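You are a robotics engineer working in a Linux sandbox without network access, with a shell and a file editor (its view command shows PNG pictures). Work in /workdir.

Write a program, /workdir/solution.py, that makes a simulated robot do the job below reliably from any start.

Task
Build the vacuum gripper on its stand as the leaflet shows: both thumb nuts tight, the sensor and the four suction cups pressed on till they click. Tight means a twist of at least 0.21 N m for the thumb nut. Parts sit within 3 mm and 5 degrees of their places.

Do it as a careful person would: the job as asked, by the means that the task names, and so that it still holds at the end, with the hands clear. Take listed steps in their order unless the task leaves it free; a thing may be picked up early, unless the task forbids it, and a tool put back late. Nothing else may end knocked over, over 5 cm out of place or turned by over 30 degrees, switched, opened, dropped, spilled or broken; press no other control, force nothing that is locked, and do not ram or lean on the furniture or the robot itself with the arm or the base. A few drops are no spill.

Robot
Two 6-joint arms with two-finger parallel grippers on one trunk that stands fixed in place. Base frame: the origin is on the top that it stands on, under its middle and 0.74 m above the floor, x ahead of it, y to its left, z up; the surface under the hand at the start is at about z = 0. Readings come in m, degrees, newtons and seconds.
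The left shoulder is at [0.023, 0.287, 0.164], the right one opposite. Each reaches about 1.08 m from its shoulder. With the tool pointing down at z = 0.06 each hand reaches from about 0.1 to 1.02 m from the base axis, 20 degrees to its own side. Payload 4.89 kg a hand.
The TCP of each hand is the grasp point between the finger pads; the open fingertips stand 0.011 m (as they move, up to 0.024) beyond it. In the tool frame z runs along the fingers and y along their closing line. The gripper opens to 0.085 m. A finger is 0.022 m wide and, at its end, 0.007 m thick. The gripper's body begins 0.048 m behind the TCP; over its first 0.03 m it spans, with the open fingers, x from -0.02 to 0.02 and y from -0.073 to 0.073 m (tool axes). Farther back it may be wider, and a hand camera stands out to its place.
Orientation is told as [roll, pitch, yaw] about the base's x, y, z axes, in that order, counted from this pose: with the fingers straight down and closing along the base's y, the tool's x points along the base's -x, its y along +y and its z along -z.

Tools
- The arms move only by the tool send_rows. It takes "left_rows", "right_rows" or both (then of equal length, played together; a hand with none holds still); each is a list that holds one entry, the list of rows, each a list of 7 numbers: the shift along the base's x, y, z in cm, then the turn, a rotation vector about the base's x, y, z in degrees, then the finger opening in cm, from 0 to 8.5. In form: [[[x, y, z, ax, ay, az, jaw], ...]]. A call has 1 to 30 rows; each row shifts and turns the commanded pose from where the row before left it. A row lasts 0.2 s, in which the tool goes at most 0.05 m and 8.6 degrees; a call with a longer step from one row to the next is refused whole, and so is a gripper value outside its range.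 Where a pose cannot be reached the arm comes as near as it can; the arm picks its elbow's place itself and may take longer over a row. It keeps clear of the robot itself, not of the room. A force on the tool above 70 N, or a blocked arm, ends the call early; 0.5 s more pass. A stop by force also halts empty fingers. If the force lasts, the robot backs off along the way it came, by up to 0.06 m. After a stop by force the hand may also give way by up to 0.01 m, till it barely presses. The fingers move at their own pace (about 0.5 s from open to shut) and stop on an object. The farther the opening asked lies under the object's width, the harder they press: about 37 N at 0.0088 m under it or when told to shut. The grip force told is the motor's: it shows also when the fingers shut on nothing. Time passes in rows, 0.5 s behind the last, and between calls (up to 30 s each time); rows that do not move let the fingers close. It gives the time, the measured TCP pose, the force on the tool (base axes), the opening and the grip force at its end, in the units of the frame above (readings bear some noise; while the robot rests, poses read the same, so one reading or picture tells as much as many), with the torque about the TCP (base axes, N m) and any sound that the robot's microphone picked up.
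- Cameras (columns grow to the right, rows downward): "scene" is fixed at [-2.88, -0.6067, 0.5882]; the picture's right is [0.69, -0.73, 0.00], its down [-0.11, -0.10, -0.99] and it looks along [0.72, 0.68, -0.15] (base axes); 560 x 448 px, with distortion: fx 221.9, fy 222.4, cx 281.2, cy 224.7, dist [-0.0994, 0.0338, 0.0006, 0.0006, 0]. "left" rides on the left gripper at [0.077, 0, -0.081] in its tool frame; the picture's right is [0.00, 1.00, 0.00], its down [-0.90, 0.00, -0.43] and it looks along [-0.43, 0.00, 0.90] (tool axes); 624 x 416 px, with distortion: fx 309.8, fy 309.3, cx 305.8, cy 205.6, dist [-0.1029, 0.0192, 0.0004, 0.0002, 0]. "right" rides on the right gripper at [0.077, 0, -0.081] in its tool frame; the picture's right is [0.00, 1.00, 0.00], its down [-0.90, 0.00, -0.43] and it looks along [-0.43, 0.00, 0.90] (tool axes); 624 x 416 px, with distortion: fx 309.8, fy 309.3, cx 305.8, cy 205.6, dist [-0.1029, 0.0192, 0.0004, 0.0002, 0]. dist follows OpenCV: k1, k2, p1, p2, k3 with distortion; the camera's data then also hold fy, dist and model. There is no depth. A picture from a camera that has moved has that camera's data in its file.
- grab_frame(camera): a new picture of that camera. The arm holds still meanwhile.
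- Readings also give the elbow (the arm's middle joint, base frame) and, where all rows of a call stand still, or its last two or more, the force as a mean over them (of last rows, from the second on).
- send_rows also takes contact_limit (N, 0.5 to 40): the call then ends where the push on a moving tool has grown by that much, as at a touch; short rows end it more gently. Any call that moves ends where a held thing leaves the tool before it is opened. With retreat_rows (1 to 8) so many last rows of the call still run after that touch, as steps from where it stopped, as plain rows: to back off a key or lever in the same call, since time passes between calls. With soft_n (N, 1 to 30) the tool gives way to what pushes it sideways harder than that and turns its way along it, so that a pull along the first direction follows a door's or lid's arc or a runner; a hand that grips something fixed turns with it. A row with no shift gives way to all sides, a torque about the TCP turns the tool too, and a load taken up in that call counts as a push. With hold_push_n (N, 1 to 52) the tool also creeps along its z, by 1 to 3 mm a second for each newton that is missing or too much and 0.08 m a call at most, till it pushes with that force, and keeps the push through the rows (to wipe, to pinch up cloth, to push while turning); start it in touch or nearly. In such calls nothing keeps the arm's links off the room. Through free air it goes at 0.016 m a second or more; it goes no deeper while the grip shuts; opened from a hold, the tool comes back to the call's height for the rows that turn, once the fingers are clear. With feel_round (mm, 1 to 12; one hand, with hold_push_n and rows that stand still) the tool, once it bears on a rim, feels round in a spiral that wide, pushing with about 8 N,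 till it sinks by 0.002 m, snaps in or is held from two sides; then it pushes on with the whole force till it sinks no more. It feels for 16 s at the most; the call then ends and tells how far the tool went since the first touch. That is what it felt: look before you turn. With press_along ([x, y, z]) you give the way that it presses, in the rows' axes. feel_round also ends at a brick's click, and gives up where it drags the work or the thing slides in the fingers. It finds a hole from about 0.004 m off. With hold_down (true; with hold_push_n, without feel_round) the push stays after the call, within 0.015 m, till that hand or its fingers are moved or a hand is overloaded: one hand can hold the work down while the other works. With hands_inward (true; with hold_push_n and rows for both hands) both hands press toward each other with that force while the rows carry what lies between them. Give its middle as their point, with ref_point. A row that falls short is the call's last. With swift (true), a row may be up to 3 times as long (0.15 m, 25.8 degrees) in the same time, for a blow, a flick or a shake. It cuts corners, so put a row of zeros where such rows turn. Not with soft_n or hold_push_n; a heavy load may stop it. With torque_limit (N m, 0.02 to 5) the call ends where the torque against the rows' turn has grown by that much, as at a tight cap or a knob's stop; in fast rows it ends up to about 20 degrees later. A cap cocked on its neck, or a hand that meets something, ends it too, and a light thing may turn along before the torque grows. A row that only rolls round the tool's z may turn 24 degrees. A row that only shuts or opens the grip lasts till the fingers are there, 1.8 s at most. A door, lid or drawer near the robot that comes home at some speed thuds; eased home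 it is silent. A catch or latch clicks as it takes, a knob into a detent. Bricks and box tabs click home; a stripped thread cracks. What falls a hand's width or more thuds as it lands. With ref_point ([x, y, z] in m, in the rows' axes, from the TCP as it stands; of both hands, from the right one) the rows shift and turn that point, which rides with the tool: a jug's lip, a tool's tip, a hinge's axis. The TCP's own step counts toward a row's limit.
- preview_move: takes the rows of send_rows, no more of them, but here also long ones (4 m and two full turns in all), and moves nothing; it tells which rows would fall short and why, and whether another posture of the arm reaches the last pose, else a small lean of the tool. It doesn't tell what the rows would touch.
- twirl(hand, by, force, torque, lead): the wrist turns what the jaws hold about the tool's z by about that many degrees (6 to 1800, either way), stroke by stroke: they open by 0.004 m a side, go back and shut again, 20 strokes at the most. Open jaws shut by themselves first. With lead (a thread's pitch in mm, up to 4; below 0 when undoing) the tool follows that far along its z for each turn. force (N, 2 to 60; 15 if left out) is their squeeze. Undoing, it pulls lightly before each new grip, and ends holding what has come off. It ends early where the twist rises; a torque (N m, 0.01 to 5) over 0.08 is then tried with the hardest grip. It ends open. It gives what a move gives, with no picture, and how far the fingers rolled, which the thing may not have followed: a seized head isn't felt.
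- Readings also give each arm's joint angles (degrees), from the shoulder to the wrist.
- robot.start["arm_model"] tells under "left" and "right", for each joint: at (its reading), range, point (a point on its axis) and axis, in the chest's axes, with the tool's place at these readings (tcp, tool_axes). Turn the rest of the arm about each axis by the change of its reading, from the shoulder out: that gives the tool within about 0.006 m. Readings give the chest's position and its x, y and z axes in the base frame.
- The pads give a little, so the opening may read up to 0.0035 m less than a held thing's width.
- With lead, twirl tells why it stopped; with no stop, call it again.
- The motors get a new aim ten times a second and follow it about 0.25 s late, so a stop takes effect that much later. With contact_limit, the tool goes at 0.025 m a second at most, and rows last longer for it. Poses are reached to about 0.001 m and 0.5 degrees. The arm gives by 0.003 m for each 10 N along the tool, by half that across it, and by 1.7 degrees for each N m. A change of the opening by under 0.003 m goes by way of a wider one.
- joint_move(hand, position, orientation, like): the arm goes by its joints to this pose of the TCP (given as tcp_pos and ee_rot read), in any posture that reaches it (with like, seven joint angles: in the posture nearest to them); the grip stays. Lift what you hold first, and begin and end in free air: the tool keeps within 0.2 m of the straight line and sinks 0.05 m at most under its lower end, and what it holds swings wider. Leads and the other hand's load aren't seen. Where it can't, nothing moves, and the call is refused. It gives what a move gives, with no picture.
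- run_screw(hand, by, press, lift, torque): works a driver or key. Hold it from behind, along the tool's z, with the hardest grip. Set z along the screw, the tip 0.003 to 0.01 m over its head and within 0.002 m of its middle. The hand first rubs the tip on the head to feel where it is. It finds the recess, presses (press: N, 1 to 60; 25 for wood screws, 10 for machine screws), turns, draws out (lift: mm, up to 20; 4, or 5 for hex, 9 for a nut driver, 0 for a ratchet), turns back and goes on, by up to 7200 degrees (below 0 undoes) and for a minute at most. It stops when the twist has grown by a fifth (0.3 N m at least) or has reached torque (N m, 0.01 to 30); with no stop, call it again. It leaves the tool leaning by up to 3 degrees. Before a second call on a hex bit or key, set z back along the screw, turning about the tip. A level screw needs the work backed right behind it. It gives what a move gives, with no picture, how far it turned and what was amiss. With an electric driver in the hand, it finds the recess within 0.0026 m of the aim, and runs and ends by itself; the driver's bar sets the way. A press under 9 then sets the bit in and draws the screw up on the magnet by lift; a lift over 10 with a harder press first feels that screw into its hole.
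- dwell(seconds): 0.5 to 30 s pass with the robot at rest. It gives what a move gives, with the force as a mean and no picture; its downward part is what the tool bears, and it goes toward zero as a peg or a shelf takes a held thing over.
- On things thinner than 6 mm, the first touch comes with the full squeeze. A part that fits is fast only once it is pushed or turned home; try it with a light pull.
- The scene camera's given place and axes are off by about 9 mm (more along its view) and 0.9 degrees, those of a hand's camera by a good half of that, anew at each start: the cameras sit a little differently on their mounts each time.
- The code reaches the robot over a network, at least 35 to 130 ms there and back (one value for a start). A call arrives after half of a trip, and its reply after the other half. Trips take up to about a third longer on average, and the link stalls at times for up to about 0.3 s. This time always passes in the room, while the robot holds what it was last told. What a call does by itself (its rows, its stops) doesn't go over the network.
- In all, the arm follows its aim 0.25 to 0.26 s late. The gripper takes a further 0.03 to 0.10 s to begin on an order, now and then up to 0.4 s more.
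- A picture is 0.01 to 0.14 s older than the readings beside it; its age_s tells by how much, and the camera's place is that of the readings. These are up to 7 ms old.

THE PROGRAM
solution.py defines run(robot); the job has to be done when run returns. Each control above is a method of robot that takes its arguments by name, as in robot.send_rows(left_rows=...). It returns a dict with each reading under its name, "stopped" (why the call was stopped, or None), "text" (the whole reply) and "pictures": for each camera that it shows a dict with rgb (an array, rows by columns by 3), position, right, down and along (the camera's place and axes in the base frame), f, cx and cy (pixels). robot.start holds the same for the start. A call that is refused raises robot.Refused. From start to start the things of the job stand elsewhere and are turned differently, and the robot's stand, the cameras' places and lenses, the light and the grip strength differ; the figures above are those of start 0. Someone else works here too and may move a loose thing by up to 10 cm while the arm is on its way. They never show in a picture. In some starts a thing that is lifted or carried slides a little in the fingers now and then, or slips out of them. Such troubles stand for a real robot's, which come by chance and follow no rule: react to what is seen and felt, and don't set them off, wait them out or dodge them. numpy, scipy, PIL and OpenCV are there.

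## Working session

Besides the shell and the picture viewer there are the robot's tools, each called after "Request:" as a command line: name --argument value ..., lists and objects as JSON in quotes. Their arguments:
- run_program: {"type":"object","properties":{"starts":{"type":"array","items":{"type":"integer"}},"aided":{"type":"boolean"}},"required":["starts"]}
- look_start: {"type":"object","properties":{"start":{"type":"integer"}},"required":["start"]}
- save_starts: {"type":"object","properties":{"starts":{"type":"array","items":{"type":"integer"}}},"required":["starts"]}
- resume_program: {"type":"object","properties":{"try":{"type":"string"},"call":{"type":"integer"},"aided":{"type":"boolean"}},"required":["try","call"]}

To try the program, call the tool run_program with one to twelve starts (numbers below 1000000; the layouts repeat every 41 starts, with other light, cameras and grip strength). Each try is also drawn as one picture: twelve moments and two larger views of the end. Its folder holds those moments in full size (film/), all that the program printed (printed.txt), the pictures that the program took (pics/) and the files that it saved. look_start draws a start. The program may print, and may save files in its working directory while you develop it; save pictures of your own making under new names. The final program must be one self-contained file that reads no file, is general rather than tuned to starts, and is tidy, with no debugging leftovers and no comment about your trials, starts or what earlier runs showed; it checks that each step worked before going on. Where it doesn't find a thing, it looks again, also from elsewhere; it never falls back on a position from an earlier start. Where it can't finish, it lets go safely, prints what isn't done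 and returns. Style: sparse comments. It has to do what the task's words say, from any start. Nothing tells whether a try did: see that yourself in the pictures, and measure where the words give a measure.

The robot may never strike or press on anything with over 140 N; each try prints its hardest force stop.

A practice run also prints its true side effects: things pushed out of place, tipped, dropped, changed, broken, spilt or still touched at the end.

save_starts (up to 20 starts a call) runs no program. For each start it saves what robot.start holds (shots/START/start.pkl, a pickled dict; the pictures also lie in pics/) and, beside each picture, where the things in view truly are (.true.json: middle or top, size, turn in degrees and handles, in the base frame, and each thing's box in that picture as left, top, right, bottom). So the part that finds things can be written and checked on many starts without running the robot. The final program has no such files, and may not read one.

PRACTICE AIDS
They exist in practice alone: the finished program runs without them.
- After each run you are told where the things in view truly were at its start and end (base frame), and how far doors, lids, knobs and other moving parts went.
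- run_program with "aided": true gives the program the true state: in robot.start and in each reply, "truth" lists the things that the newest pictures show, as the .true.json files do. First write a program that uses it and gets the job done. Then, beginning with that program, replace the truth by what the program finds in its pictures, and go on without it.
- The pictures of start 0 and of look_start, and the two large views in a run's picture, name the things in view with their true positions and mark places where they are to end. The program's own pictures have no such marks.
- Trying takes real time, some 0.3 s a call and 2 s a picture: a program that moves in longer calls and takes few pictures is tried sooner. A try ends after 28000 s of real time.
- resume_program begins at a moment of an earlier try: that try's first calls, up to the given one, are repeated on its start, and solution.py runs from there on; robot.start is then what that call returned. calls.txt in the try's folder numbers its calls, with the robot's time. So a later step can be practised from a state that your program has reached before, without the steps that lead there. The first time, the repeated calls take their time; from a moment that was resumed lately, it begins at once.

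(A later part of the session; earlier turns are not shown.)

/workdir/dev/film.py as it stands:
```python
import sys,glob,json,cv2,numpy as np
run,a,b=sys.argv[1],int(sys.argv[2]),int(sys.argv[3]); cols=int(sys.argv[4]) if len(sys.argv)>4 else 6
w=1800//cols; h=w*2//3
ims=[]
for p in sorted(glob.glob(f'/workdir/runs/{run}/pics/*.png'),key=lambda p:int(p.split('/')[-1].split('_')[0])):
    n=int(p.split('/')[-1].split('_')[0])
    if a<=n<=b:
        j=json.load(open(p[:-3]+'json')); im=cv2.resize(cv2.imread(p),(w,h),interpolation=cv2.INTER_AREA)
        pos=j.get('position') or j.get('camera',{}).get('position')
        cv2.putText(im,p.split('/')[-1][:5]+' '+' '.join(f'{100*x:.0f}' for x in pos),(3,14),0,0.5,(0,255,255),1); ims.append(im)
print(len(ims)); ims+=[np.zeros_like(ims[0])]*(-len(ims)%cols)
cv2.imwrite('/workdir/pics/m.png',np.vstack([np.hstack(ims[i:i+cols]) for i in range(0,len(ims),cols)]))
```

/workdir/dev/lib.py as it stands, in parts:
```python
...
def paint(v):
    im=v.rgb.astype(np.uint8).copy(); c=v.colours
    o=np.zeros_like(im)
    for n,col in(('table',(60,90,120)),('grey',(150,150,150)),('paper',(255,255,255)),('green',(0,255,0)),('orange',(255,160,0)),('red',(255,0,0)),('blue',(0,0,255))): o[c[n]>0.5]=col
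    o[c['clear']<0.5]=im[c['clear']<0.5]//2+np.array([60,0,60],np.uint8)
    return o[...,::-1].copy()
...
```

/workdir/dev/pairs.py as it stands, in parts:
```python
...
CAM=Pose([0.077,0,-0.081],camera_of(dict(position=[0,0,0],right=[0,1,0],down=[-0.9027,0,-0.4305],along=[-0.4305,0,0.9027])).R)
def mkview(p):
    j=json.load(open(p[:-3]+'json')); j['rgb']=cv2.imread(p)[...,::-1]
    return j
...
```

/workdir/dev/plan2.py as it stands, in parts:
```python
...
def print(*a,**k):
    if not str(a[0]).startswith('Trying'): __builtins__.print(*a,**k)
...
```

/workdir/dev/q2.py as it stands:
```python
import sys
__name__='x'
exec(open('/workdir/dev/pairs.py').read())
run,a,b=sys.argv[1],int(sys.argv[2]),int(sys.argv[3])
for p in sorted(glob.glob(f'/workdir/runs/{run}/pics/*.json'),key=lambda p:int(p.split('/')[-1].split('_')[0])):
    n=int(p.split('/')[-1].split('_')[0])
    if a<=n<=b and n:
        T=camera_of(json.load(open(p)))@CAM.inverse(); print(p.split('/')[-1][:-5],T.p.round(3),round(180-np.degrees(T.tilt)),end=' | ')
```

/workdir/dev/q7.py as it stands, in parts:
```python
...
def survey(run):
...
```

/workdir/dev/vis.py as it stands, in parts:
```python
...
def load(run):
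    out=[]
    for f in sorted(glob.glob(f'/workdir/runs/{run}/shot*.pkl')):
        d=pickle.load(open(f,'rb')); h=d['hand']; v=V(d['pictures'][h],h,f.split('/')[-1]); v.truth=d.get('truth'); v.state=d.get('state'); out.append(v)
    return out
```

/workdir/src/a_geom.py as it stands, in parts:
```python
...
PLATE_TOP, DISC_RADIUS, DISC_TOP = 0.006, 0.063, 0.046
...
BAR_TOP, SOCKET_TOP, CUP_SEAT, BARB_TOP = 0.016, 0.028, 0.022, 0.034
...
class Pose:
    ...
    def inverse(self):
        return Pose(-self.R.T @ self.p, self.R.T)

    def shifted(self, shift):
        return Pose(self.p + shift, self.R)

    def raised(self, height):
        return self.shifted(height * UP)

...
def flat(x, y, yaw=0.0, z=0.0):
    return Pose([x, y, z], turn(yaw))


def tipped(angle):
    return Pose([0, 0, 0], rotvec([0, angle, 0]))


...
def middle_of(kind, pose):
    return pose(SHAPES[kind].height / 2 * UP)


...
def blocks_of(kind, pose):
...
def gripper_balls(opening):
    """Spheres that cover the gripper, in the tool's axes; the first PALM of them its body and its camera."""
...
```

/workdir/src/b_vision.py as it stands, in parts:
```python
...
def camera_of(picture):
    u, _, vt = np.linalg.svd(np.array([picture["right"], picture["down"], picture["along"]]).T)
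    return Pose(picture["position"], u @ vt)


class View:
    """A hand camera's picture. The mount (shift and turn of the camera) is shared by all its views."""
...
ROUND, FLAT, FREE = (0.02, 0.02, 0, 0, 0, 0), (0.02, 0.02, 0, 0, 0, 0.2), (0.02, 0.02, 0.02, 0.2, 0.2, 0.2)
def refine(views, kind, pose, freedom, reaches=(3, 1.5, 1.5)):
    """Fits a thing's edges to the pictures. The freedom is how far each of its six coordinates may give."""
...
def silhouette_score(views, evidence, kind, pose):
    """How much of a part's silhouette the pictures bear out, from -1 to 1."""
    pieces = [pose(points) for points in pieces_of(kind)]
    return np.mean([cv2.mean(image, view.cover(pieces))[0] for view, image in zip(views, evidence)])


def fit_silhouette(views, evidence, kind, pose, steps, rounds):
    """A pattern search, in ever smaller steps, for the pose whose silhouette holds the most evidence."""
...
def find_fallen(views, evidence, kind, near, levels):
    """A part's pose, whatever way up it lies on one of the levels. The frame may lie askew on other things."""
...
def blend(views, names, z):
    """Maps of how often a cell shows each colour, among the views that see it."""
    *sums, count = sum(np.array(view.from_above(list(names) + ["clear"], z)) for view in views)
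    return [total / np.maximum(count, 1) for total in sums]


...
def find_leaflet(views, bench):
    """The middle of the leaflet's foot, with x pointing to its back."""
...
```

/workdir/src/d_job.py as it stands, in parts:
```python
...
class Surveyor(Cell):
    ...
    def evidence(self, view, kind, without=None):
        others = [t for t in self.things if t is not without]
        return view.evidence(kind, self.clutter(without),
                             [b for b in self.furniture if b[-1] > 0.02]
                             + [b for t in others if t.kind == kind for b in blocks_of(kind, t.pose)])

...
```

View /workdir/runs/066_start137/film.png

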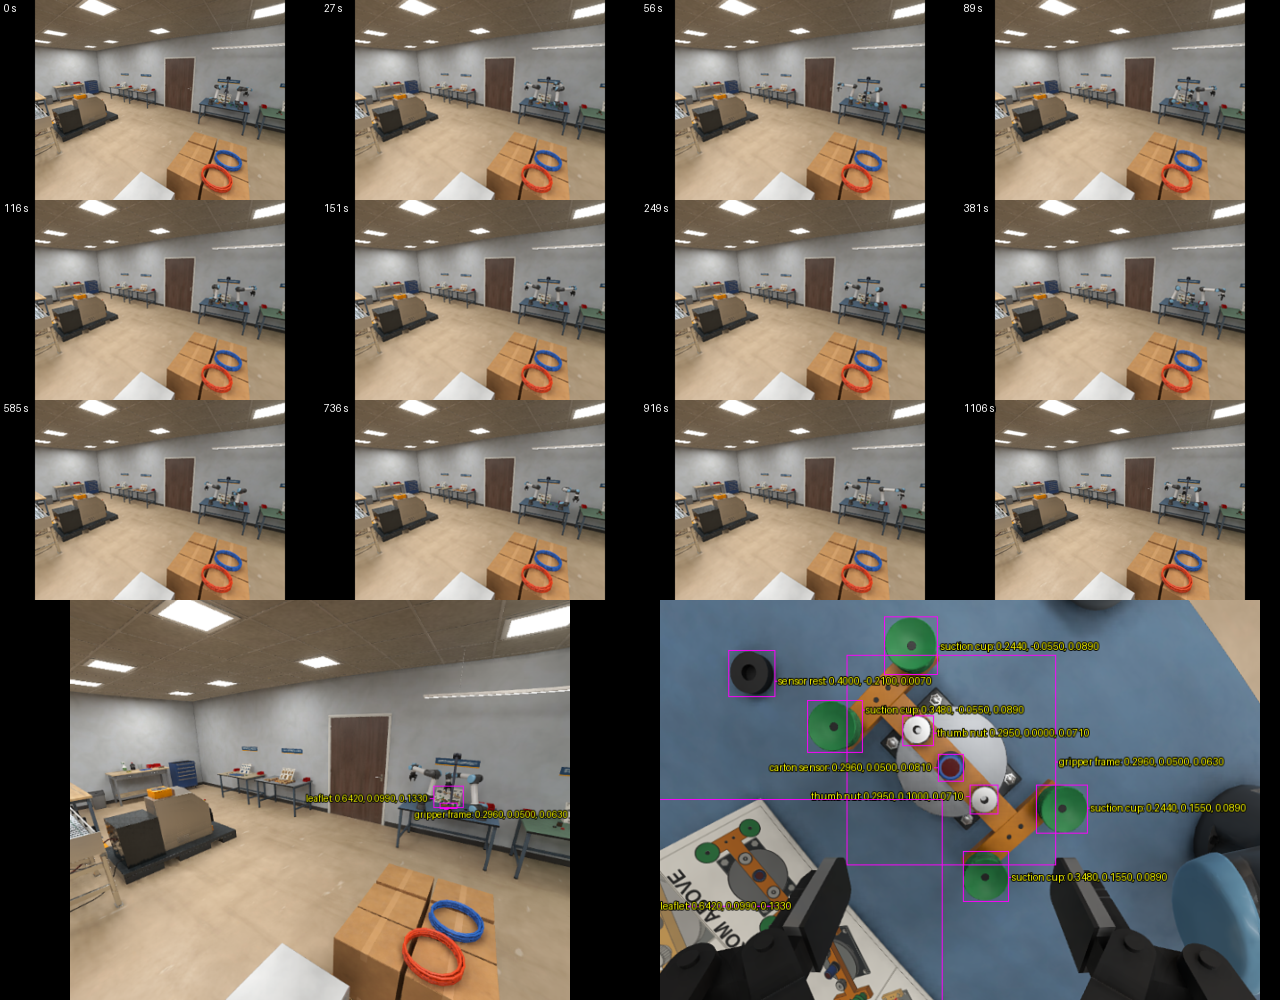

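Request:
run_program --starts '[142,143,144,145,149,156,162,163,167,176,182,194]' --aided false

```text
start 142: the program ran to its end; ended at 836 s after 332 calls; force stops 1, the hardest at 70 N; side effects: none; picture: runs/067_start142/film.png
truly, at the start (base frame, m): gripper frame middle [0.405, 0.376, 0.017], turned 98.0 degrees; thumb nut middle [0.371, -0.015, 0.01], turned -62.0 degrees; carton sensor middle [0.342, -0.088, 0.019], turned 120.0 degrees; suction cup middle [0.386, -0.183, 0.021], turned 23.0 degrees; suction cup middle [0.215, -0.276, 0.021], turned 159.0 degrees; suction cup middle [0.409, 0.125, 0.021], turned 135.0 degrees; leaflet middle [0.646, 0.213, 0.133], turned -87.0 degrees; sensor rest middle [0.4, -0.11, 0.007], turned -90.0 degrees; parts bin middle [0.675, -0.31, 0.038], turned -92.0 degrees
truly, at the end (base frame, m): gripper frame middle [0.295, 0.151, 0.063], turned -90.0 degrees; thumb nut middle [0.295, 0.2, 0.071], turned -120.0 degrees; thumb nut middle [0.295, 0.1, 0.071], turned -131.0 degrees; carton sensor middle [0.295, 0.151, 0.081], turned -177.0 degrees; suction cup middle [0.243, 0.046, 0.089], turned 39.0 degrees; suction cup middle [0.244, 0.256, 0.089], turned 160.0 degrees; suction cup middle [0.348, 0.256, 0.089], turned 71.0 degrees; suction cup middle [0.347, 0.046, 0.089], turned 120.0 degrees; sensor rest middle [0.4, -0.11, 0.007], turned -90.0 degrees; leaflet middle [0.646, 0.213, 0.133], turned -87.0 degrees
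Trying again: the nut slipped out of the fingers.
The vacuum gripper is built.

start 143: the program ran to its end; ended at 773 s after 295 calls; force stops 0; side effects: none; picture: runs/067_start143/film.png
truly, at the start (base frame, m): gripper frame middle [0.206, 0.251, 0.017], turned -104.0 degrees; thumb nut middle [0.428, -0.409, 0.01], turned 46.0 degrees; thumb nut middle [0.338, -0.173, 0.01], turned 116.0 degrees; suction cup middle [0.33, -0.5, 0.021], turned 178.0 degrees; suction cup middle [0.421, -0.118, 0.021], turned -143.0 degrees; parts bin middle [0.675, -0.46, 0.038], turned -92.0 degrees; leaflet middle [0.633, -0.083, 0.133], turned -84.0 degrees; sensor rest middle [0.4, -0.26, 0.007], turned -90.0 degrees; parts bin middle [0.675, -0.6, 0.038], turned -87.0 degrees
truly, at the end (base frame, m): gripper frame middle [0.296, -0.001, 0.063], turned -90.0 degrees; thumb nut middle [0.295, -0.05, 0.071], turned 129.0 degrees; thumb nut middle [0.295, 0.05, 0.071], turned 111.0 degrees; carton sensor middle [0.296, -0.001, 0.081], turned -176.0 degrees; suction cup middle [0.243, -0.105, 0.089], turned 22.0 degrees; suction cup middle [0.347, -0.106, 0.089], turned -122.0 degrees; suction cup middle [0.348, 0.104, 0.089], turned -128.0 degrees; suction cup middle [0.244, 0.105, 0.089], turned 162.0 degrees; leaflet middle [0.633, -0.083, 0.133], turned -84.0 degrees; sensor rest middle [0.4, -0.26, 0.007], turned -90.0 degrees
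The vacuum gripper is built.

start 144: the program ran to its end; ended at 1055 s after 441 calls; force stops 0; side effects: none; picture: runs/067_start144/film.png
truly, at the start (base frame, m): gripper frame middle [0.397, 0.252, 0.017], turned -91.0 degrees; suction cup middle [0.346, 0.021, 0.021], turned 178.0 degrees; parts bin middle [0.625, -0.31, 0.038], turned -92.0 degrees; sensor rest middle [0.35, -0.11, 0.007], turned -90.0 degrees; leaflet middle [0.602, 0.105, 0.133], turned -89.0 degrees; parts bin middle [0.625, -0.45, 0.038], turned -87.0 degrees
truly, at the end (base frame, m): gripper frame middle [0.245, 0.15, 0.063], turned -90.0 degrees; thumb nut middle [0.245, 0.2, 0.071], turned 0.0 degrees; thumb nut middle [0.245, 0.1, 0.071], turned -129.0 degrees; carton sensor middle [0.245, 0.15, 0.081], turned -27.0 degrees; suction cup middle [0.193, 0.255, 0.089], turned -148.0 degrees; suction cup middle [0.193, 0.045, 0.089], turned -147.0 degrees; suction cup middle [0.297, 0.045, 0.089], turned 164.0 degrees; suction cup middle [0.297, 0.255, 0.089], turned 158.0 degrees; leaflet middle [0.602, 0.105, 0.133], turned -89.0 degrees; sensor rest middle [0.35, -0.11, 0.007], turned -90.0 degrees
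Trying again: the nut slipped out of the fingers.
Trying again: the nut slipped out of the fingers.
Trying again: the fingers did not close on the sensor.
The vacuum gripper is built.

start 145: the program ran to its end; ended at 874 s after 346 calls; force stops 0; side effects: none; picture: runs/067_start145/film.png
truly, at the start (base frame, m): gripper frame middle [0.255, 0.334, 0.017], turned 125.0 degrees; thumb nut middle [0.484, -0.146, 0.01], turned -145.0 degrees; carton sensor middle [0.408, -0.148, 0.019], turned 121.0 degrees; suction cup middle [0.53, -0.237, 0.021], turned -19.0 degrees; leaflet middle [0.561, 0.113, 0.133], turned -99.0 degrees; parts bin middle [0.625, -0.46, 0.038], turned -92.0 degrees; parts bin middle [0.625, -0.6, 0.038], turned -87.0 degrees
truly, at the end (base frame, m): gripper frame middle [0.246, 0.001, 0.063], turned 90.0 degrees; thumb nut middle [0.245, -0.05, 0.071], turned 22.0 degrees; thumb nut middle [0.245, 0.05, 0.071], turned 172.0 degrees; carton sensor middle [0.246, 0.001, 0.081], turned 165.0 degrees; suction cup middle [0.298, -0.104, 0.089], turned -3.0 degrees; suction cup middle [0.194, 0.106, 0.089], turned -8.0 degrees; suction cup middle [0.298, 0.106, 0.089], turned 39.0 degrees; suction cup middle [0.194, -0.104, 0.089], turned 47.0 degrees; sensor rest middle [0.35, -0.26, 0.007], turned -90.0 degrees; leaflet middle [0.561, 0.113, 0.133], turned -99.0 degrees
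Trying again: the frame does not lie as it did.
The vacuum gripper is built.

start 149: the program ran to its end; ended at 1228 s after 551 calls; force stops 0; side effects: none; picture: runs/067_start149/film.png
truly, at the start (base frame, m): gripper frame middle [0.398, 0.377, 0.017], turned 79.0 degrees; thumb nut middle [0.172, -0.377, 0.01], turned -120.0 degrees; carton sensor middle [0.218, -0.309, 0.019], turned -63.0 degrees; suction cup middle [0.166, -0.052, 0.021], turned -117.0 degrees; suction cup middle [0.382, -0.1, 0.021], turned 146.0 degrees; suction cup middle [0.42, -0.357, 0.021], turned 161.0 degrees; suction cup middle [0.299, -0.32, 0.021], turned -119.0 degrees; leaflet middle [0.631, 0.005, 0.133], turned -79.0 degrees; parts bin middle [0.675, -0.46, 0.038], turned -92.0 degrees; sensor rest middle [0.4, -0.26, 0.007], turned -90.0 degrees
truly, at the end (base frame, m): gripper frame middle [0.296, 0.0, 0.063], turned -90.0 degrees; thumb nut middle [0.295, 0.05, 0.071], turned -137.0 degrees; thumb nut middle [0.295, -0.05, 0.071], turned 84.0 degrees; carton sensor middle [0.297, -0.017, 0.088], turned -30.0 degrees; suction cup middle [0.166, -0.052, 0.021], turned -117.0 degrees; suction cup middle [0.448, -0.087, 0.021], turned 162.0 degrees; suction cup middle [0.42, -0.357, 0.021], turned 161.0 degrees; suction cup middle [0.299, -0.32, 0.021], turned -119.0 degrees; sensor rest middle [0.4, -0.26, 0.007], turned -90.0 degrees; leaflet middle [0.631, 0.005, 0.133], turned -79.0 degrees
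Trying again: the frame does not lie as it did.
Trying again: the nut slipped out of the fingers.
Trying again: the sensor slipped out of the fingers.
Trying again: the sensor does not lie as it did.
Trying again: the sensor does not lie as it did.
Trying again: the sensor does not lie as it did.
Trying again: the sensor does not lie as it did.
Trying again: the sensor does not lie as it did.
Trying again: the sensor does not lie as it did.
Trying again: the sensor does not lie as it did.
Trying again: the sensor does not lie as it did.
Trying again: the sensor does not lie as it did.
Trying again: the sensor does not lie as it did.
Trying again: the sensor does not lie as it did.
Trying again: the sensor does not lie as it did.
Stopped: the sensor does not lie as it did. Not done: the sensor, suction cup 1, suction cup 2, suction cup 3, suction cup 4, the last look.

start 156: the program ran to its end; ended at 812 s after 305 calls; force stops 0; side effects: none; picture: runs/067_start156/film.png
truly, at the start (base frame, m): gripper frame middle [0.085, 0.212, 0.017], turned 167.0 degrees; thumb nut middle [0.283, -0.288, 0.01], turned -54.0 degrees; thumb nut middle [0.253, -0.227, 0.01], turned 173.0 degrees; suction cup middle [0.009, -0.114, 0.021], turned -32.0 degrees; suction cup middle [0.31, -0.135, 0.021], turned -175.0 degrees; suction cup middle [0.09, -0.066, 0.021], turned 1.0 degrees; suction cup middle [0.297, -0.386, 0.021], turned 99.0 degrees; leaflet middle [0.513, -0.044, 0.133], turned -84.0 degrees; parts bin middle [0.625, -0.46, 0.038], turned -92.0 degrees; parts bin middle [0.625, -0.6, 0.038], turned -87.0 degrees; sensor rest middle [0.35, -0.26, 0.007], turned -90.0 degrees
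truly, at the end (base frame, m): gripper frame middle [0.245, 0.001, 0.063], turned -90.0 degrees; thumb nut middle [0.245, 0.05, 0.071], turned 12.0 degrees; thumb nut middle [0.245, -0.05, 0.071], turned 115.0 degrees; carton sensor middle [0.245, 0.001, 0.081], turned -48.0 degrees; suction cup middle [0.296, -0.105, 0.089], turned -77.0 degrees; suction cup middle [0.297, 0.105, 0.089], turned 136.0 degrees; suction cup middle [0.192, -0.104, 0.089], turned -36.0 degrees; suction cup middle [0.193, 0.106, 0.089], turned 115.0 degrees; leaflet middle [0.513, -0.044, 0.133], turned -84.0 degrees; sensor rest middle [0.35, -0.26, 0.007], turned -90.0 degrees
The vacuum gripper is built.

start 162: the program ran to its end; ended at 969 s after 438 calls; force stops 0; side effects: none; picture: runs/067_start162/film.png
truly, at the start (base frame, m): gripper frame middle [0.288, 0.329, 0.017], turned -73.0 degrees; thumb nut middle [0.552, -0.289, 0.01], turned -76.0 degrees; carton sensor middle [0.088, -0.009, 0.019], turned -51.0 degrees; suction cup middle [0.232, -0.378, 0.021], turned 50.0 degrees; suction cup middle [0.395, -0.144, 0.021], turned -58.0 degrees; suction cup middle [0.249, -0.517, 0.021], turned -143.0 degrees; leaflet middle [0.631, 0.136, 0.133], turned -94.0 degrees; parts bin middle [0.675, -0.46, 0.038], turned -92.0 degrees; parts bin middle [0.675, -0.6, 0.038], turned -87.0 degrees; sensor rest middle [0.4, -0.26, 0.007], turned -90.0 degrees
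truly, at the end (base frame, m): gripper frame middle [0.294, -0.001, 0.063], turned -90.0 degrees; thumb nut middle [0.295, 0.05, 0.071], turned 48.0 degrees; thumb nut middle [0.295, -0.05, 0.071], turned -13.0 degrees; carton sensor middle [0.294, -0.001, 0.081], turned 21.0 degrees; suction cup middle [0.346, -0.106, 0.089], turned -78.0 degrees; suction cup middle [0.242, 0.104, 0.089], turned 124.0 degrees; suction cup middle [0.346, 0.104, 0.089], turned -27.0 degrees; suction cup middle [0.242, -0.106, 0.089], turned -103.0 degrees; leaflet middle [0.631, 0.136, 0.133], turned -94.0 degrees; sensor rest middle [0.4, -0.26, 0.007], turned -90.0 degrees
Trying again: the frame slipped out of the fingers.
Trying again: the nut slipped out of the fingers.
Trying again: the sensor does not lie as it did.
Trying again: the sensor slipped out of the fingers.
The vacuum gripper is built.

start 163: the program ran to its end; ended at 829 s after 320 calls; force stops 0; side effects: none; picture: runs/067_start163/film.png
truly, at the start (base frame, m): gripper frame middle [0.254, 0.311, 0.017], turned -126.0 degrees; carton sensor middle [0.422, -0.332, 0.019], turned 75.0 degrees; suction cup middle [0.381, -0.036, 0.021], turned 25.0 degrees; suction cup middle [0.385, 0.068, 0.021], turned 11.0 degrees; leaflet middle [0.577, 0.12, 0.133], turned -98.0 degrees; sensor rest middle [0.35, -0.21, 0.007], turned -90.0 degrees; parts bin middle [0.625, -0.41, 0.038], turned -92.0 degrees
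truly, at the end (base frame, m): gripper frame middle [0.245, 0.05, 0.063], turned -90.0 degrees; thumb nut middle [0.245, 0.1, 0.071], turned 123.0 degrees; thumb nut middle [0.245, 0.0, 0.071], turned 119.0 degrees; carton sensor middle [0.245, 0.05, 0.081], turned 136.0 degrees; suction cup middle [0.194, -0.055, 0.089], turned 10.0 degrees; suction cup middle [0.297, 0.156, 0.089], turned -65.0 degrees; suction cup middle [0.298, -0.054, 0.089], turned 0.0 degrees; suction cup middle [0.193, 0.155, 0.089], turned -119.0 degrees; leaflet middle [0.577, 0.12, 0.133], turned -98.0 degrees; sensor rest middle [0.35, -0.21, 0.007], turned -90.0 degrees
The vacuum gripper is built.

start 167: the program ran to its end; ended at 920 s after 366 calls; force stops 0; side effects: none; picture: runs/067_start167/film.png
truly, at the start (base frame, m): gripper frame middle [0.279, 0.289, 0.017], turned 8.0 degrees; suction cup middle [0.347, -0.41, 0.021], turned 138.0 degrees; suction cup middle [0.266, -0.519, 0.021], turned -157.0 degrees; leaflet middle [0.553, 0.113, 0.133], turned -90.0 degrees; parts bin middle [0.625, -0.6, 0.038], turned -87.0 degrees
truly, at the end (base frame, m): gripper frame middle [0.245, 0.001, 0.063], turned 90.0 degrees; thumb nut middle [0.245, -0.05, 0.071], turned -69.0 degrees; thumb nut middle [0.245, 0.05, 0.071], turned 87.0 degrees; carton sensor middle [0.245, 0.001, 0.081], turned -151.0 degrees; suction cup middle [0.297, 0.106, 0.089], turned -41.0 degrees; suction cup middle [0.193, 0.106, 0.089], turned 57.0 degrees; suction cup middle [0.297, -0.104, 0.089], turned -178.0 degrees; suction cup middle [0.193, -0.104, 0.089], turned -62.0 degrees; leaflet middle [0.553, 0.113, 0.133], turned -90.0 degrees; sensor rest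 middle [0.35, -0.26, 0.007], turned -90.0 degrees
Trying again: the fingers did not close on the nut.
The vacuum gripper is built.

start 176: the program ran to its end; ended at 849 s after 322 calls; force stops 0; side effects: none; picture: runs/067_start176/film.png
truly, at the start (base frame, m): gripper frame middle [0.123, 0.212, 0.017], turned -179.0 degrees; suction cup middle [0.306, -0.191, 0.021], turned -91.0 degrees; suction cup middle [0.401, -0.227, 0.021], turned -106.0 degrees; suction cup middle [0.223, -0.371, 0.021], turned -96.0 degrees; leaflet middle [0.415, 0.116, 0.133], turned -90.0 degrees; parts bin middle [0.525, -0.6, 0.038], turned -87.0 degrees; parts bin middle [0.525, -0.46, 0.038], turned -92.0 degrees; sensor rest middle [0.25, -0.26, 0.007], turned -90.0 degrees
truly, at the end (base frame, m): gripper frame middle [0.145, 0.001, 0.063], turned -90.0 degrees; thumb nut middle [0.145, 0.05, 0.071], turned -80.0 degrees; thumb nut middle [0.145, -0.05, 0.071], turned -177.0 degrees; carton sensor middle [0.145, 0.001, 0.081], turned -41.0 degrees; suction cup middle [0.197, 0.106, 0.089], turned -44.0 degrees; suction cup middle [0.198, -0.104, 0.089], turned -105.0 degrees; suction cup middle [0.094, -0.105, 0.089], turned -51.0 degrees; suction cup middle [0.093, 0.105, 0.089], turned 87.0 degrees; leaflet middle [0.415, 0.116, 0.133], turned -90.0 degrees; sensor rest middle [0.25, -0.26, 0.007], turned -90.0 degrees
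The vacuum gripper is built.

start 182: the program ran to its end; ended at 3237 s after 1547 calls; force stops 0; side effects: none; picture: runs/067_start182/film.png
truly, at the start (base frame, m): gripper frame middle [0.403, 0.427, 0.017], turned 163.0 degrees; thumb nut middle [0.269, -0.057, 0.01], turned -113.0 degrees; carton sensor middle [0.327, -0.15, 0.019], turned -163.0 degrees; suction cup middle [0.181, -0.305, 0.021], turned -67.0 degrees; suction cup middle [0.389, -0.308, 0.021], turned -37.0 degrees; suction cup middle [0.344, -0.045, 0.021], turned 30.0 degrees; leaflet middle [0.558, 0.079, 0.133], turned -87.0 degrees; sensor rest middle [0.4, -0.16, 0.007], turned -90.0 degrees; parts bin middle [0.675, -0.36, 0.038], turned -92.0 degrees
truly, at the end (base frame, m): gripper frame middle [0.381, 0.416, 0.017], turned 161.0 degrees; thumb nut middle [0.122, 0.094, 0.01], turned 43.0 degrees; carton sensor middle [0.327, -0.15, 0.019], turned -163.0 degrees; suction cup middle [0.181, -0.305, 0.021], turned -67.0 degrees; suction cup middle [0.389, -0.308, 0.021], turned -37.0 degrees; suction cup middle [0.226, -0.148, 0.021], turned 40.0 degrees; leaflet middle [0.558, 0.079, 0.133], turned -87.0 degrees
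Trying again: the frame cannot be gripped as it is needed.
Trying again: the frame cannot be gripped as it is needed.
Trying again: the frame cannot be gripped as it is needed.
Trying again: the frame cannot be gripped as it is needed.
Trying again: the frame cannot be gripped as it is needed.
Trying again: the frame cannot be gripped as it is needed.
Trying again: the frame cannot be gripped as it is needed.
Trying again: the frame cannot be gripped as it is needed.
Trying again: the frame cannot be gripped as it is needed.
Trying again: the frame cannot be gripped as it is needed.
Trying again: the frame cannot be gripped as it is needed.
Trying again: the frame cannot be gripped as it is needed.
Trying again: the frame cannot be gripped as it is needed.
Stopped: the frame cannot be gripped as it is needed. Not done: the frame, thumb nut 1, thumb nut 2, the sensor, suction cup 1, suction cup 2, suction cup 3, suction cup 4, the last look.

start 194: the program ran to its end; ended at 841 s after 341 calls; force stops 0; side effects: none; picture: runs/067_start194/film.png
truly, at the start (base frame, m): gripper frame middle [0.299, -0.522, 0.017], turned -106.0 degrees; thumb nut middle [0.042, 0.084, 0.01], turned -91.0 degrees; carton sensor middle [0.22, 0.154, 0.019], turned -179.0 degrees; suction cup middle [0.407, 0.105, 0.021], turned 31.0 degrees; suction cup middle [0.359, -0.108, 0.021], turned -25.0 degrees; suction cup middle [0.177, -0.015, 0.021], turned -34.0 degrees; suction cup middle [0.052, -0.191, 0.021], turned 140.0 degrees
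truly, at the end (base frame, m): gripper frame middle [0.204, -0.199, 0.063], turned 90.0 degrees; thumb nut middle [0.205, -0.25, 0.071], turned -28.0 degrees; thumb nut middle [0.205, -0.15, 0.071], turned 140.0 degrees; carton sensor middle [0.204, -0.199, 0.081], turned 154.0 degrees; suction cup middle [0.152, -0.094, 0.089], turned 3.0 degrees; suction cup middle [0.256, -0.304, 0.089], turned -40.0 degrees; suction cup middle [0.256, -0.094, 0.089], turned -49.0 degrees; suction cup middle [0.152, -0.304, 0.089], turned 135.0 degrees; leaflet middle [-0.141, -0.301, 0.133], turned 90.0 degrees; sensor rest middle [0.1, 0.06, 0.007], turned 90.0 degrees
The vacuum gripper is built.
```

```bash
cd /workdir; python3 dev/q2.py 067_start182 76 260; echo; echo; python3 dev/q2.py 067_start149 300 400; python3 dev/film.py 067_start149 330 392 6
```

```text
076_right [0.321 0.091 0.191] 10 | 079_right [0.436 0.053 0.216] 20 | 083_right [0.308 0.115 0.157] 0 | 088_right [0.233 0.233 0.215] 20 | 092_right [0.28  0.124 0.191] 10 | 095_right [0.295 0.18  0.282] 25 | 103_left [0.28  0.08  0.192] 10 | 107_left [ 0.256 -0.04   0.217] 20 | 110_left [0.306 0.091 0.156] 0 | 113_left [0.417 0.18  0.216] 20 | 117_left [0.311 0.118 0.193] 10 | 120_left [0.367 0.111 0.279] 25 | 124_right [ 0.341 -0.048  0.156] 0 | 127_right [ 0.345 -0.048  0.089] 0 | 132_right [ 0.344 -0.047  0.036] 0 | 135_right [ 0.221 -0.152  0.157] 0 | 153_left [0.342 0.443 0.173] 12 | 157_left [0.406 0.427 0.169] 19 | 160_left [0.457 0.49  0.161] 45 | 163_left [0.358 0.376 0.174] 12 | 175_left [0.33  0.415 0.169] 12 | 178_left [0.394 0.391 0.167] 19 | 181_left [0.416 0.485 0.159] 45 | 184_left [0.342 0.348 0.17 ] 12 | 196_left [0.327 0.414 0.168] 12 | 199_left [0.396 0.391 0.165] 19 | 202_left [0.415 0.484 0.157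] 45 | 205_left [0.341 0.346 0.169] 12 | 216_left [0.34  0.406 0.169] 12 | 220_left [0.406 0.382 0.168] 19 | 223_left [0.429 0.474 0.157] 45 | 226_left [0.349 0.338 0.17 ] 12 | 237_left [0.33  0.415 0.171] 12 | 240_left [0.395 0.39  0.168] 19 | 244_left [0.418 0.483 0.158] 45 | 247_left [0.339 0.348 0.171] 12 | 

303_left [ 0.217 -0.31   0.039] 0 | 317_left [0.313 0.036 0.233] 12 | 320_left [ 0.333 -0.029  0.229] 19 | 323_left [ 0.388 -0.082  0.221] 45 | 326_left [ 0.264 -0.012  0.232] 12 | 331_right [ 0.295 -0.021  0.225] 0 | 340_right [ 0.266 -0.005  0.238] 12 | 343_right [0.332 0.011 0.235] 19 | 346_right [0.386 0.059 0.227] 45 | 349_right [ 0.311 -0.055  0.236] 12 | 352_left [ 0.296 -0.02   0.223] 0 | 362_left [0.312 0.01  0.24 ] 12 | 365_left [ 0.33  -0.053  0.235] 19 | 368_left [ 0.383 -0.107  0.225] 45 | 371_left [ 0.263 -0.038  0.238] 12 | 374_right [ 0.299 -0.021  0.223] 0 | 383_right [ 0.26  -0.005  0.238] 12 | 386_right [0.331 0.01  0.234] 19 | 389_right [0.387 0.06  0.226] 45 | 393_right [ 0.31  -0.058  0.238] 12 | 395_right [ 0.299 -0.086  0.209] 29 | 14
```

View /workdir/pics/m.png

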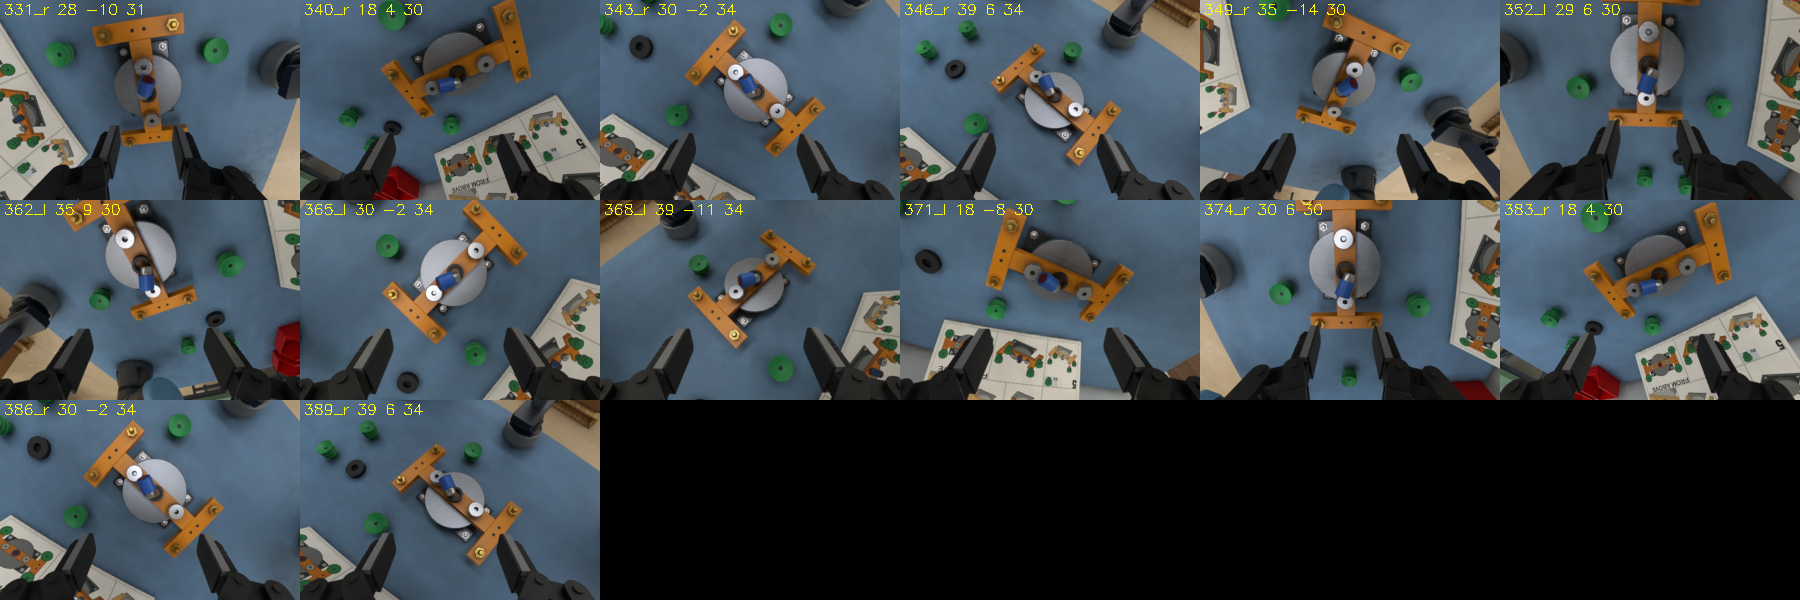

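```bash
cd /workdir && export OMP_NUM_THREADS=1; cat > dev/q9.py <<'E'
__name__='y'
exec(open('/workdir/dev/q7.py').read())
views,bench,sp,mounts=survey('/workdir/runs/067_start182')
for v in (views[:6],views[:10],views):
    L=find_leaflet(v,bench); print(len(v),L.score,L.pose.p,np.degrees(L.pose.yaw))
P,s=refine(views,'leaflet',L.pose,FLAT,(5,3,1.5)); print(P.p,np.degrees(P.yaw),s)
paper,table=blend(views,['paper','table'],0.0)
m=(np.dstack([table,paper,paper])*255).astype(np.uint8); m=cv2.resize(m,(1248,776))
cv2.imwrite('/workdir/pics/m.png',np.vstack([m,np.hstack([views[2].rgb.astype(np.uint8)[...,::-1],paint(views[2])])]))
E
cat > dev/q10.py <<'E'
__name__='y'
exec(open('/workdir/dev/q7.py').read())
run='/workdir/runs/067_start149'
if not os.path.exists('/tmp/s149.pkl'):
    views,bench,sp,mounts=survey(run); pickle.dump((sp.p,sp.R,mounts),open('/tmp/s149.pkl','wb'))
p,R,mounts=pickle.load(open('/tmp/s149.pkl','rb')); sp=Pose(p,R); fr=sp.raised(DISC_TOP)
known=blocks_of('stand',sp)+blocks_of('frame',fr)+[b for x in (-.05,.05) for b in blocks_of('nut',fr@flat(x,0,z=BAR_TOP))]
def V(n):
    p=mkview(f'{run}/pics/{n}.png'); T=camera_of(p)@CAM.inverse(); b=gripper_balls(0.085); return View(p,mounts[n[4:]],(T(b[:,:3]),b[:,3]))
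for ns in (('317_left','320_left','323_left','326_left'),('340_right','343_right','346_right','349_right'),('383_right','386_right','389_right','393_right')):
    views=[V(n) for n in ns]; ev=[v.evidence('sensor',known,[]) for v in views]
    pose=find_fallen(views,ev,'sensor',np.array([0.296,-0.01,0.08]),[0,0.006,0.046,0.062,0.0655,0.069])
    d=lambda w,p:print(round(w),middle_of('sensor',p),round(np.degrees(p.tilt)),round(np.degrees(np.arctan2(*p.R[1::-1,2]))),round(silhouette_score(views,ev,'sensor',p),2))
    d(*fit_silhouette(views,ev,'sensor',pose,np.zeros(6),0)); d(*fit_silhouette(views,ev,'sensor',pose,np.array([0.004]*3+[0.5]*3),4))
E
(python3 dev/q9.py > /tmp/a.txt 2>&1 & python3 dev/q10.py > /tmp/b.txt 2>&1; wait); cat /tmp/a.txt /tmp/b.txt; grep -n -A3 "def upright" src/a_geom.py
```

```text
6 0.6158008575439453 [0.46  0.074 0.   ] 2.5
10 0.6158008575439453 [0.46  0.074 0.   ] 2.5
16 0.6149351596832275 [0.46  0.074 0.   ] 2.5
[0.4627 0.0728 0.    ] 2.918236492475814 0.3965593434343434
3498 [ 0.2957 -0.0207  0.088 ] 0 0 0.74
3794 [ 0.2967 -0.0187  0.087 ] 58 -113 0.65
3081 [ 0.296  -0.0207  0.0845] 0 0 0.75
3147 [ 0.295  -0.0207  0.0835] 7 0 0.76
3023 [ 0.296  -0.0207  0.0845] 0 0 0.74
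3101 [ 0.2945 -0.0207  0.084 ] 11 -1 0.74
109:    def upright(self):
110-        return self.tilt < 0.01
111-
112-
```

View /workdir/pics/m.png

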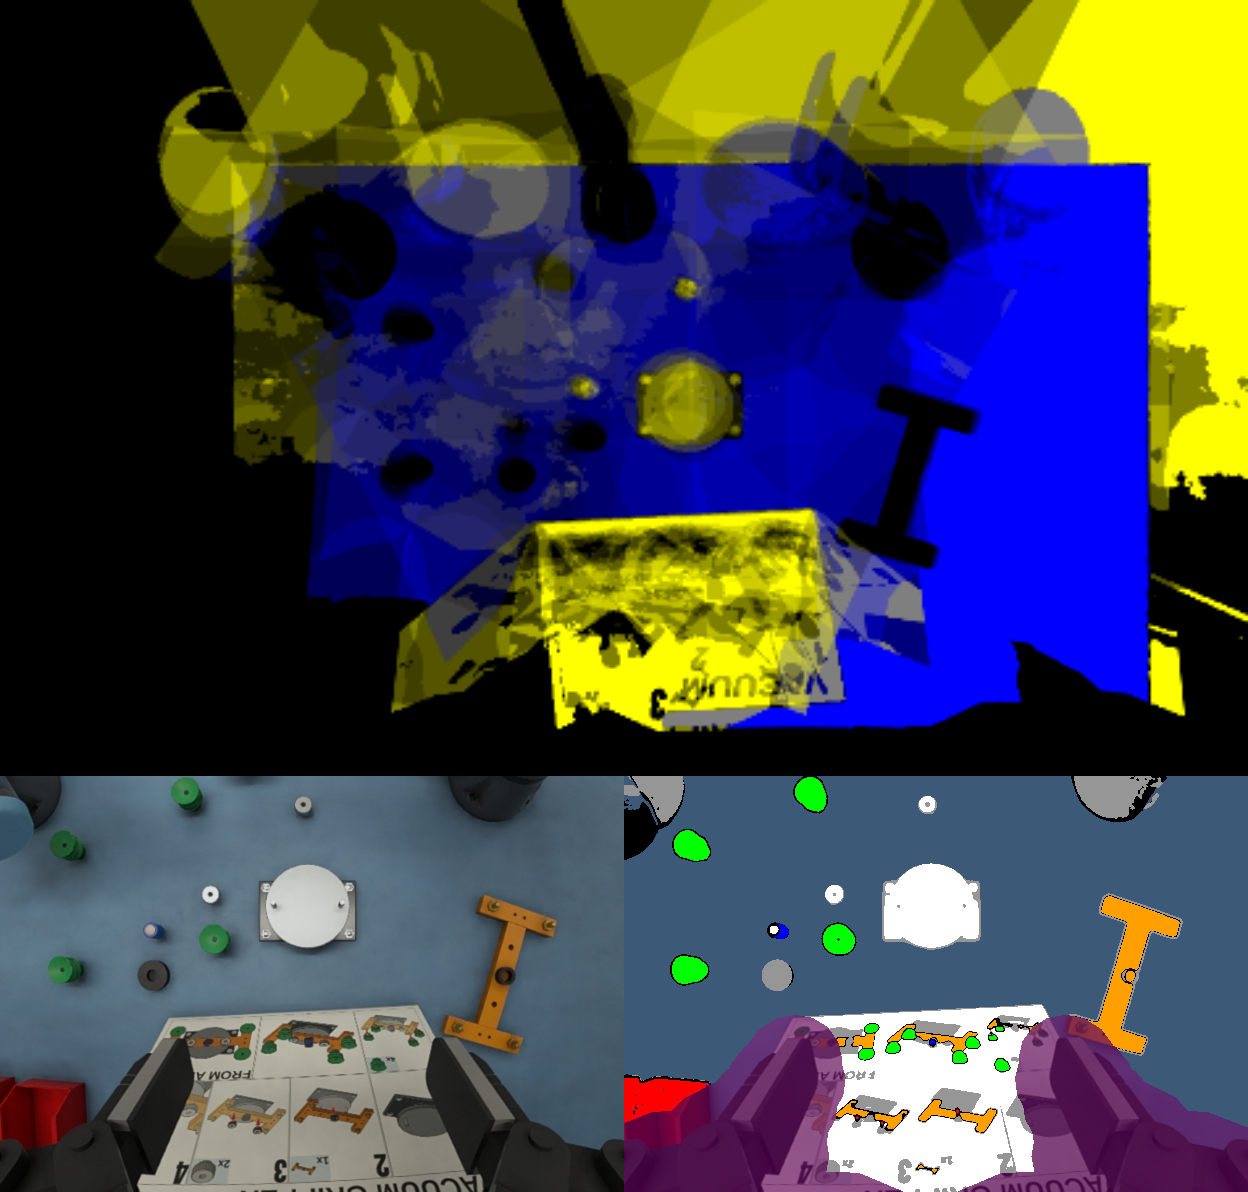

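```bash
cd /workdir && export OMP_NUM_THREADS=1; cat > dev/q11.py <<'E'
import cv2,glob,numpy as np
out=[]
for run in sorted(glob.glob('/workdir/runs/06[0467]*')+glob.glob('/workdir/runs/05[12]*')+glob.glob('/workdir/runs/049*')):
    for h in ('left','right'):
        ps=[p for p in sorted(glob.glob(f'{run}/pics/0[0-2]?_{h}.png')) if '/000' not in p]
        if len(ps)<2: continue
        b,g,r=np.median(cv2.imread(ps[1])[130:280,150:470].reshape(-1,3),0)+2
        out.append((round(b/r,2),round(b/g,2),round(g/r,2),run[-12:],h))
for k in range(3): s=sorted(out,key=lambda o:o[k]); print([(float(o[k]),)+o[3:] for o in s[:7]+s[-2:]])
ims=[cv2.resize(cv2.imread(p),(416,277)) for p in sorted(glob.glob('/workdir/runs/067_start182/pics/0[0-7]?_right.png'))[1:9]]
cv2.imwrite('/workdir/pics/m.png',np.vstack([np.hstack(ims[:4]),np.hstack(ims[4:])]))
E
cat >> dev/q10.py <<'E'
    mid=middle_of('sensor',pose); t0=time.time()
    st=[flat(0,0,y)@tipped(1.0) for y in np.arange(4)*np.pi/2]
    d(*max([fit_silhouette(views,ev,'sensor',s.shifted(mid-middle_of('sensor',s)),np.array([0.004]*3+[0.4]*3),3) for s in st],key=first)); print('  t',time.time()-t0)
E
(python3 dev/q11.py > /tmp/a.txt 2>&1 & python3 dev/q10.py > /tmp/b.txt 2>&1; wait); cat /tmp/a.txt /tmp/b.txt
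```

```text
[(1.11, '067_start182', 'right'), (1.2, '052_start100', 'right'), (1.23, '066_start134', 'left'), (1.27, '/051_start85', 'left'), (1.29, '/051_start81', 'left'), (1.29, '/051_start83', 'left'), (1.29, '060_start104', 'left'), (1.74, '/052_start92', 'right'), (1.85, '/049_start79', 'left')]
[(1.04, '067_start182', 'right'), (1.07, '052_start100', 'right'), (1.07, '066_start134', 'left'), (1.08, '/051_start81', 'left'), (1.08, '/051_start85', 'left'), (1.08, '066_start129', 'right'), (1.1, '/051_start90', 'left'), (1.27, '/049_start79', 'left'), (1.29, '/051_start87', 'right')]
[(1.07, '067_start182', 'right'), (1.12, '052_start100', 'right'), (1.15, '064_start121', 'left'), (1.15, '066_start134', 'left'), (1.16, '/051_start83', 'left'), (1.17, '/051_start85', 'left'), (1.17, '052_start101', 'right'), (1.38, '/052_start92', 'right'), (1.45, '/049_start79', 'left')]
3498 [ 0.2957 -0.0207  0.088 ] 0 0 0.74
3794 [ 0.2967 -0.0187  0.087 ] 58 -113 0.65
3796 [ 0.2967 -0.0187  0.087 ] 61 -111 0.64
  t 0.3942253589630127
3081 [ 0.296  -0.0207  0.0845] 0 0 0.75
3147 [ 0.295  -0.0207  0.0835] 7 0 0.76
3431 [ 0.297  -0.0167  0.0875] 71 -110 0.65
  t 0.5386784076690674
3023 [ 0.296  -0.0207  0.0845] 0 0 0.74
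3101 [ 0.2945 -0.0207  0.084 ] 11 -1 0.74
3370 [ 0.297  -0.0167  0.0875] 71 -110 0.64
  t 0.4726219177246094
```

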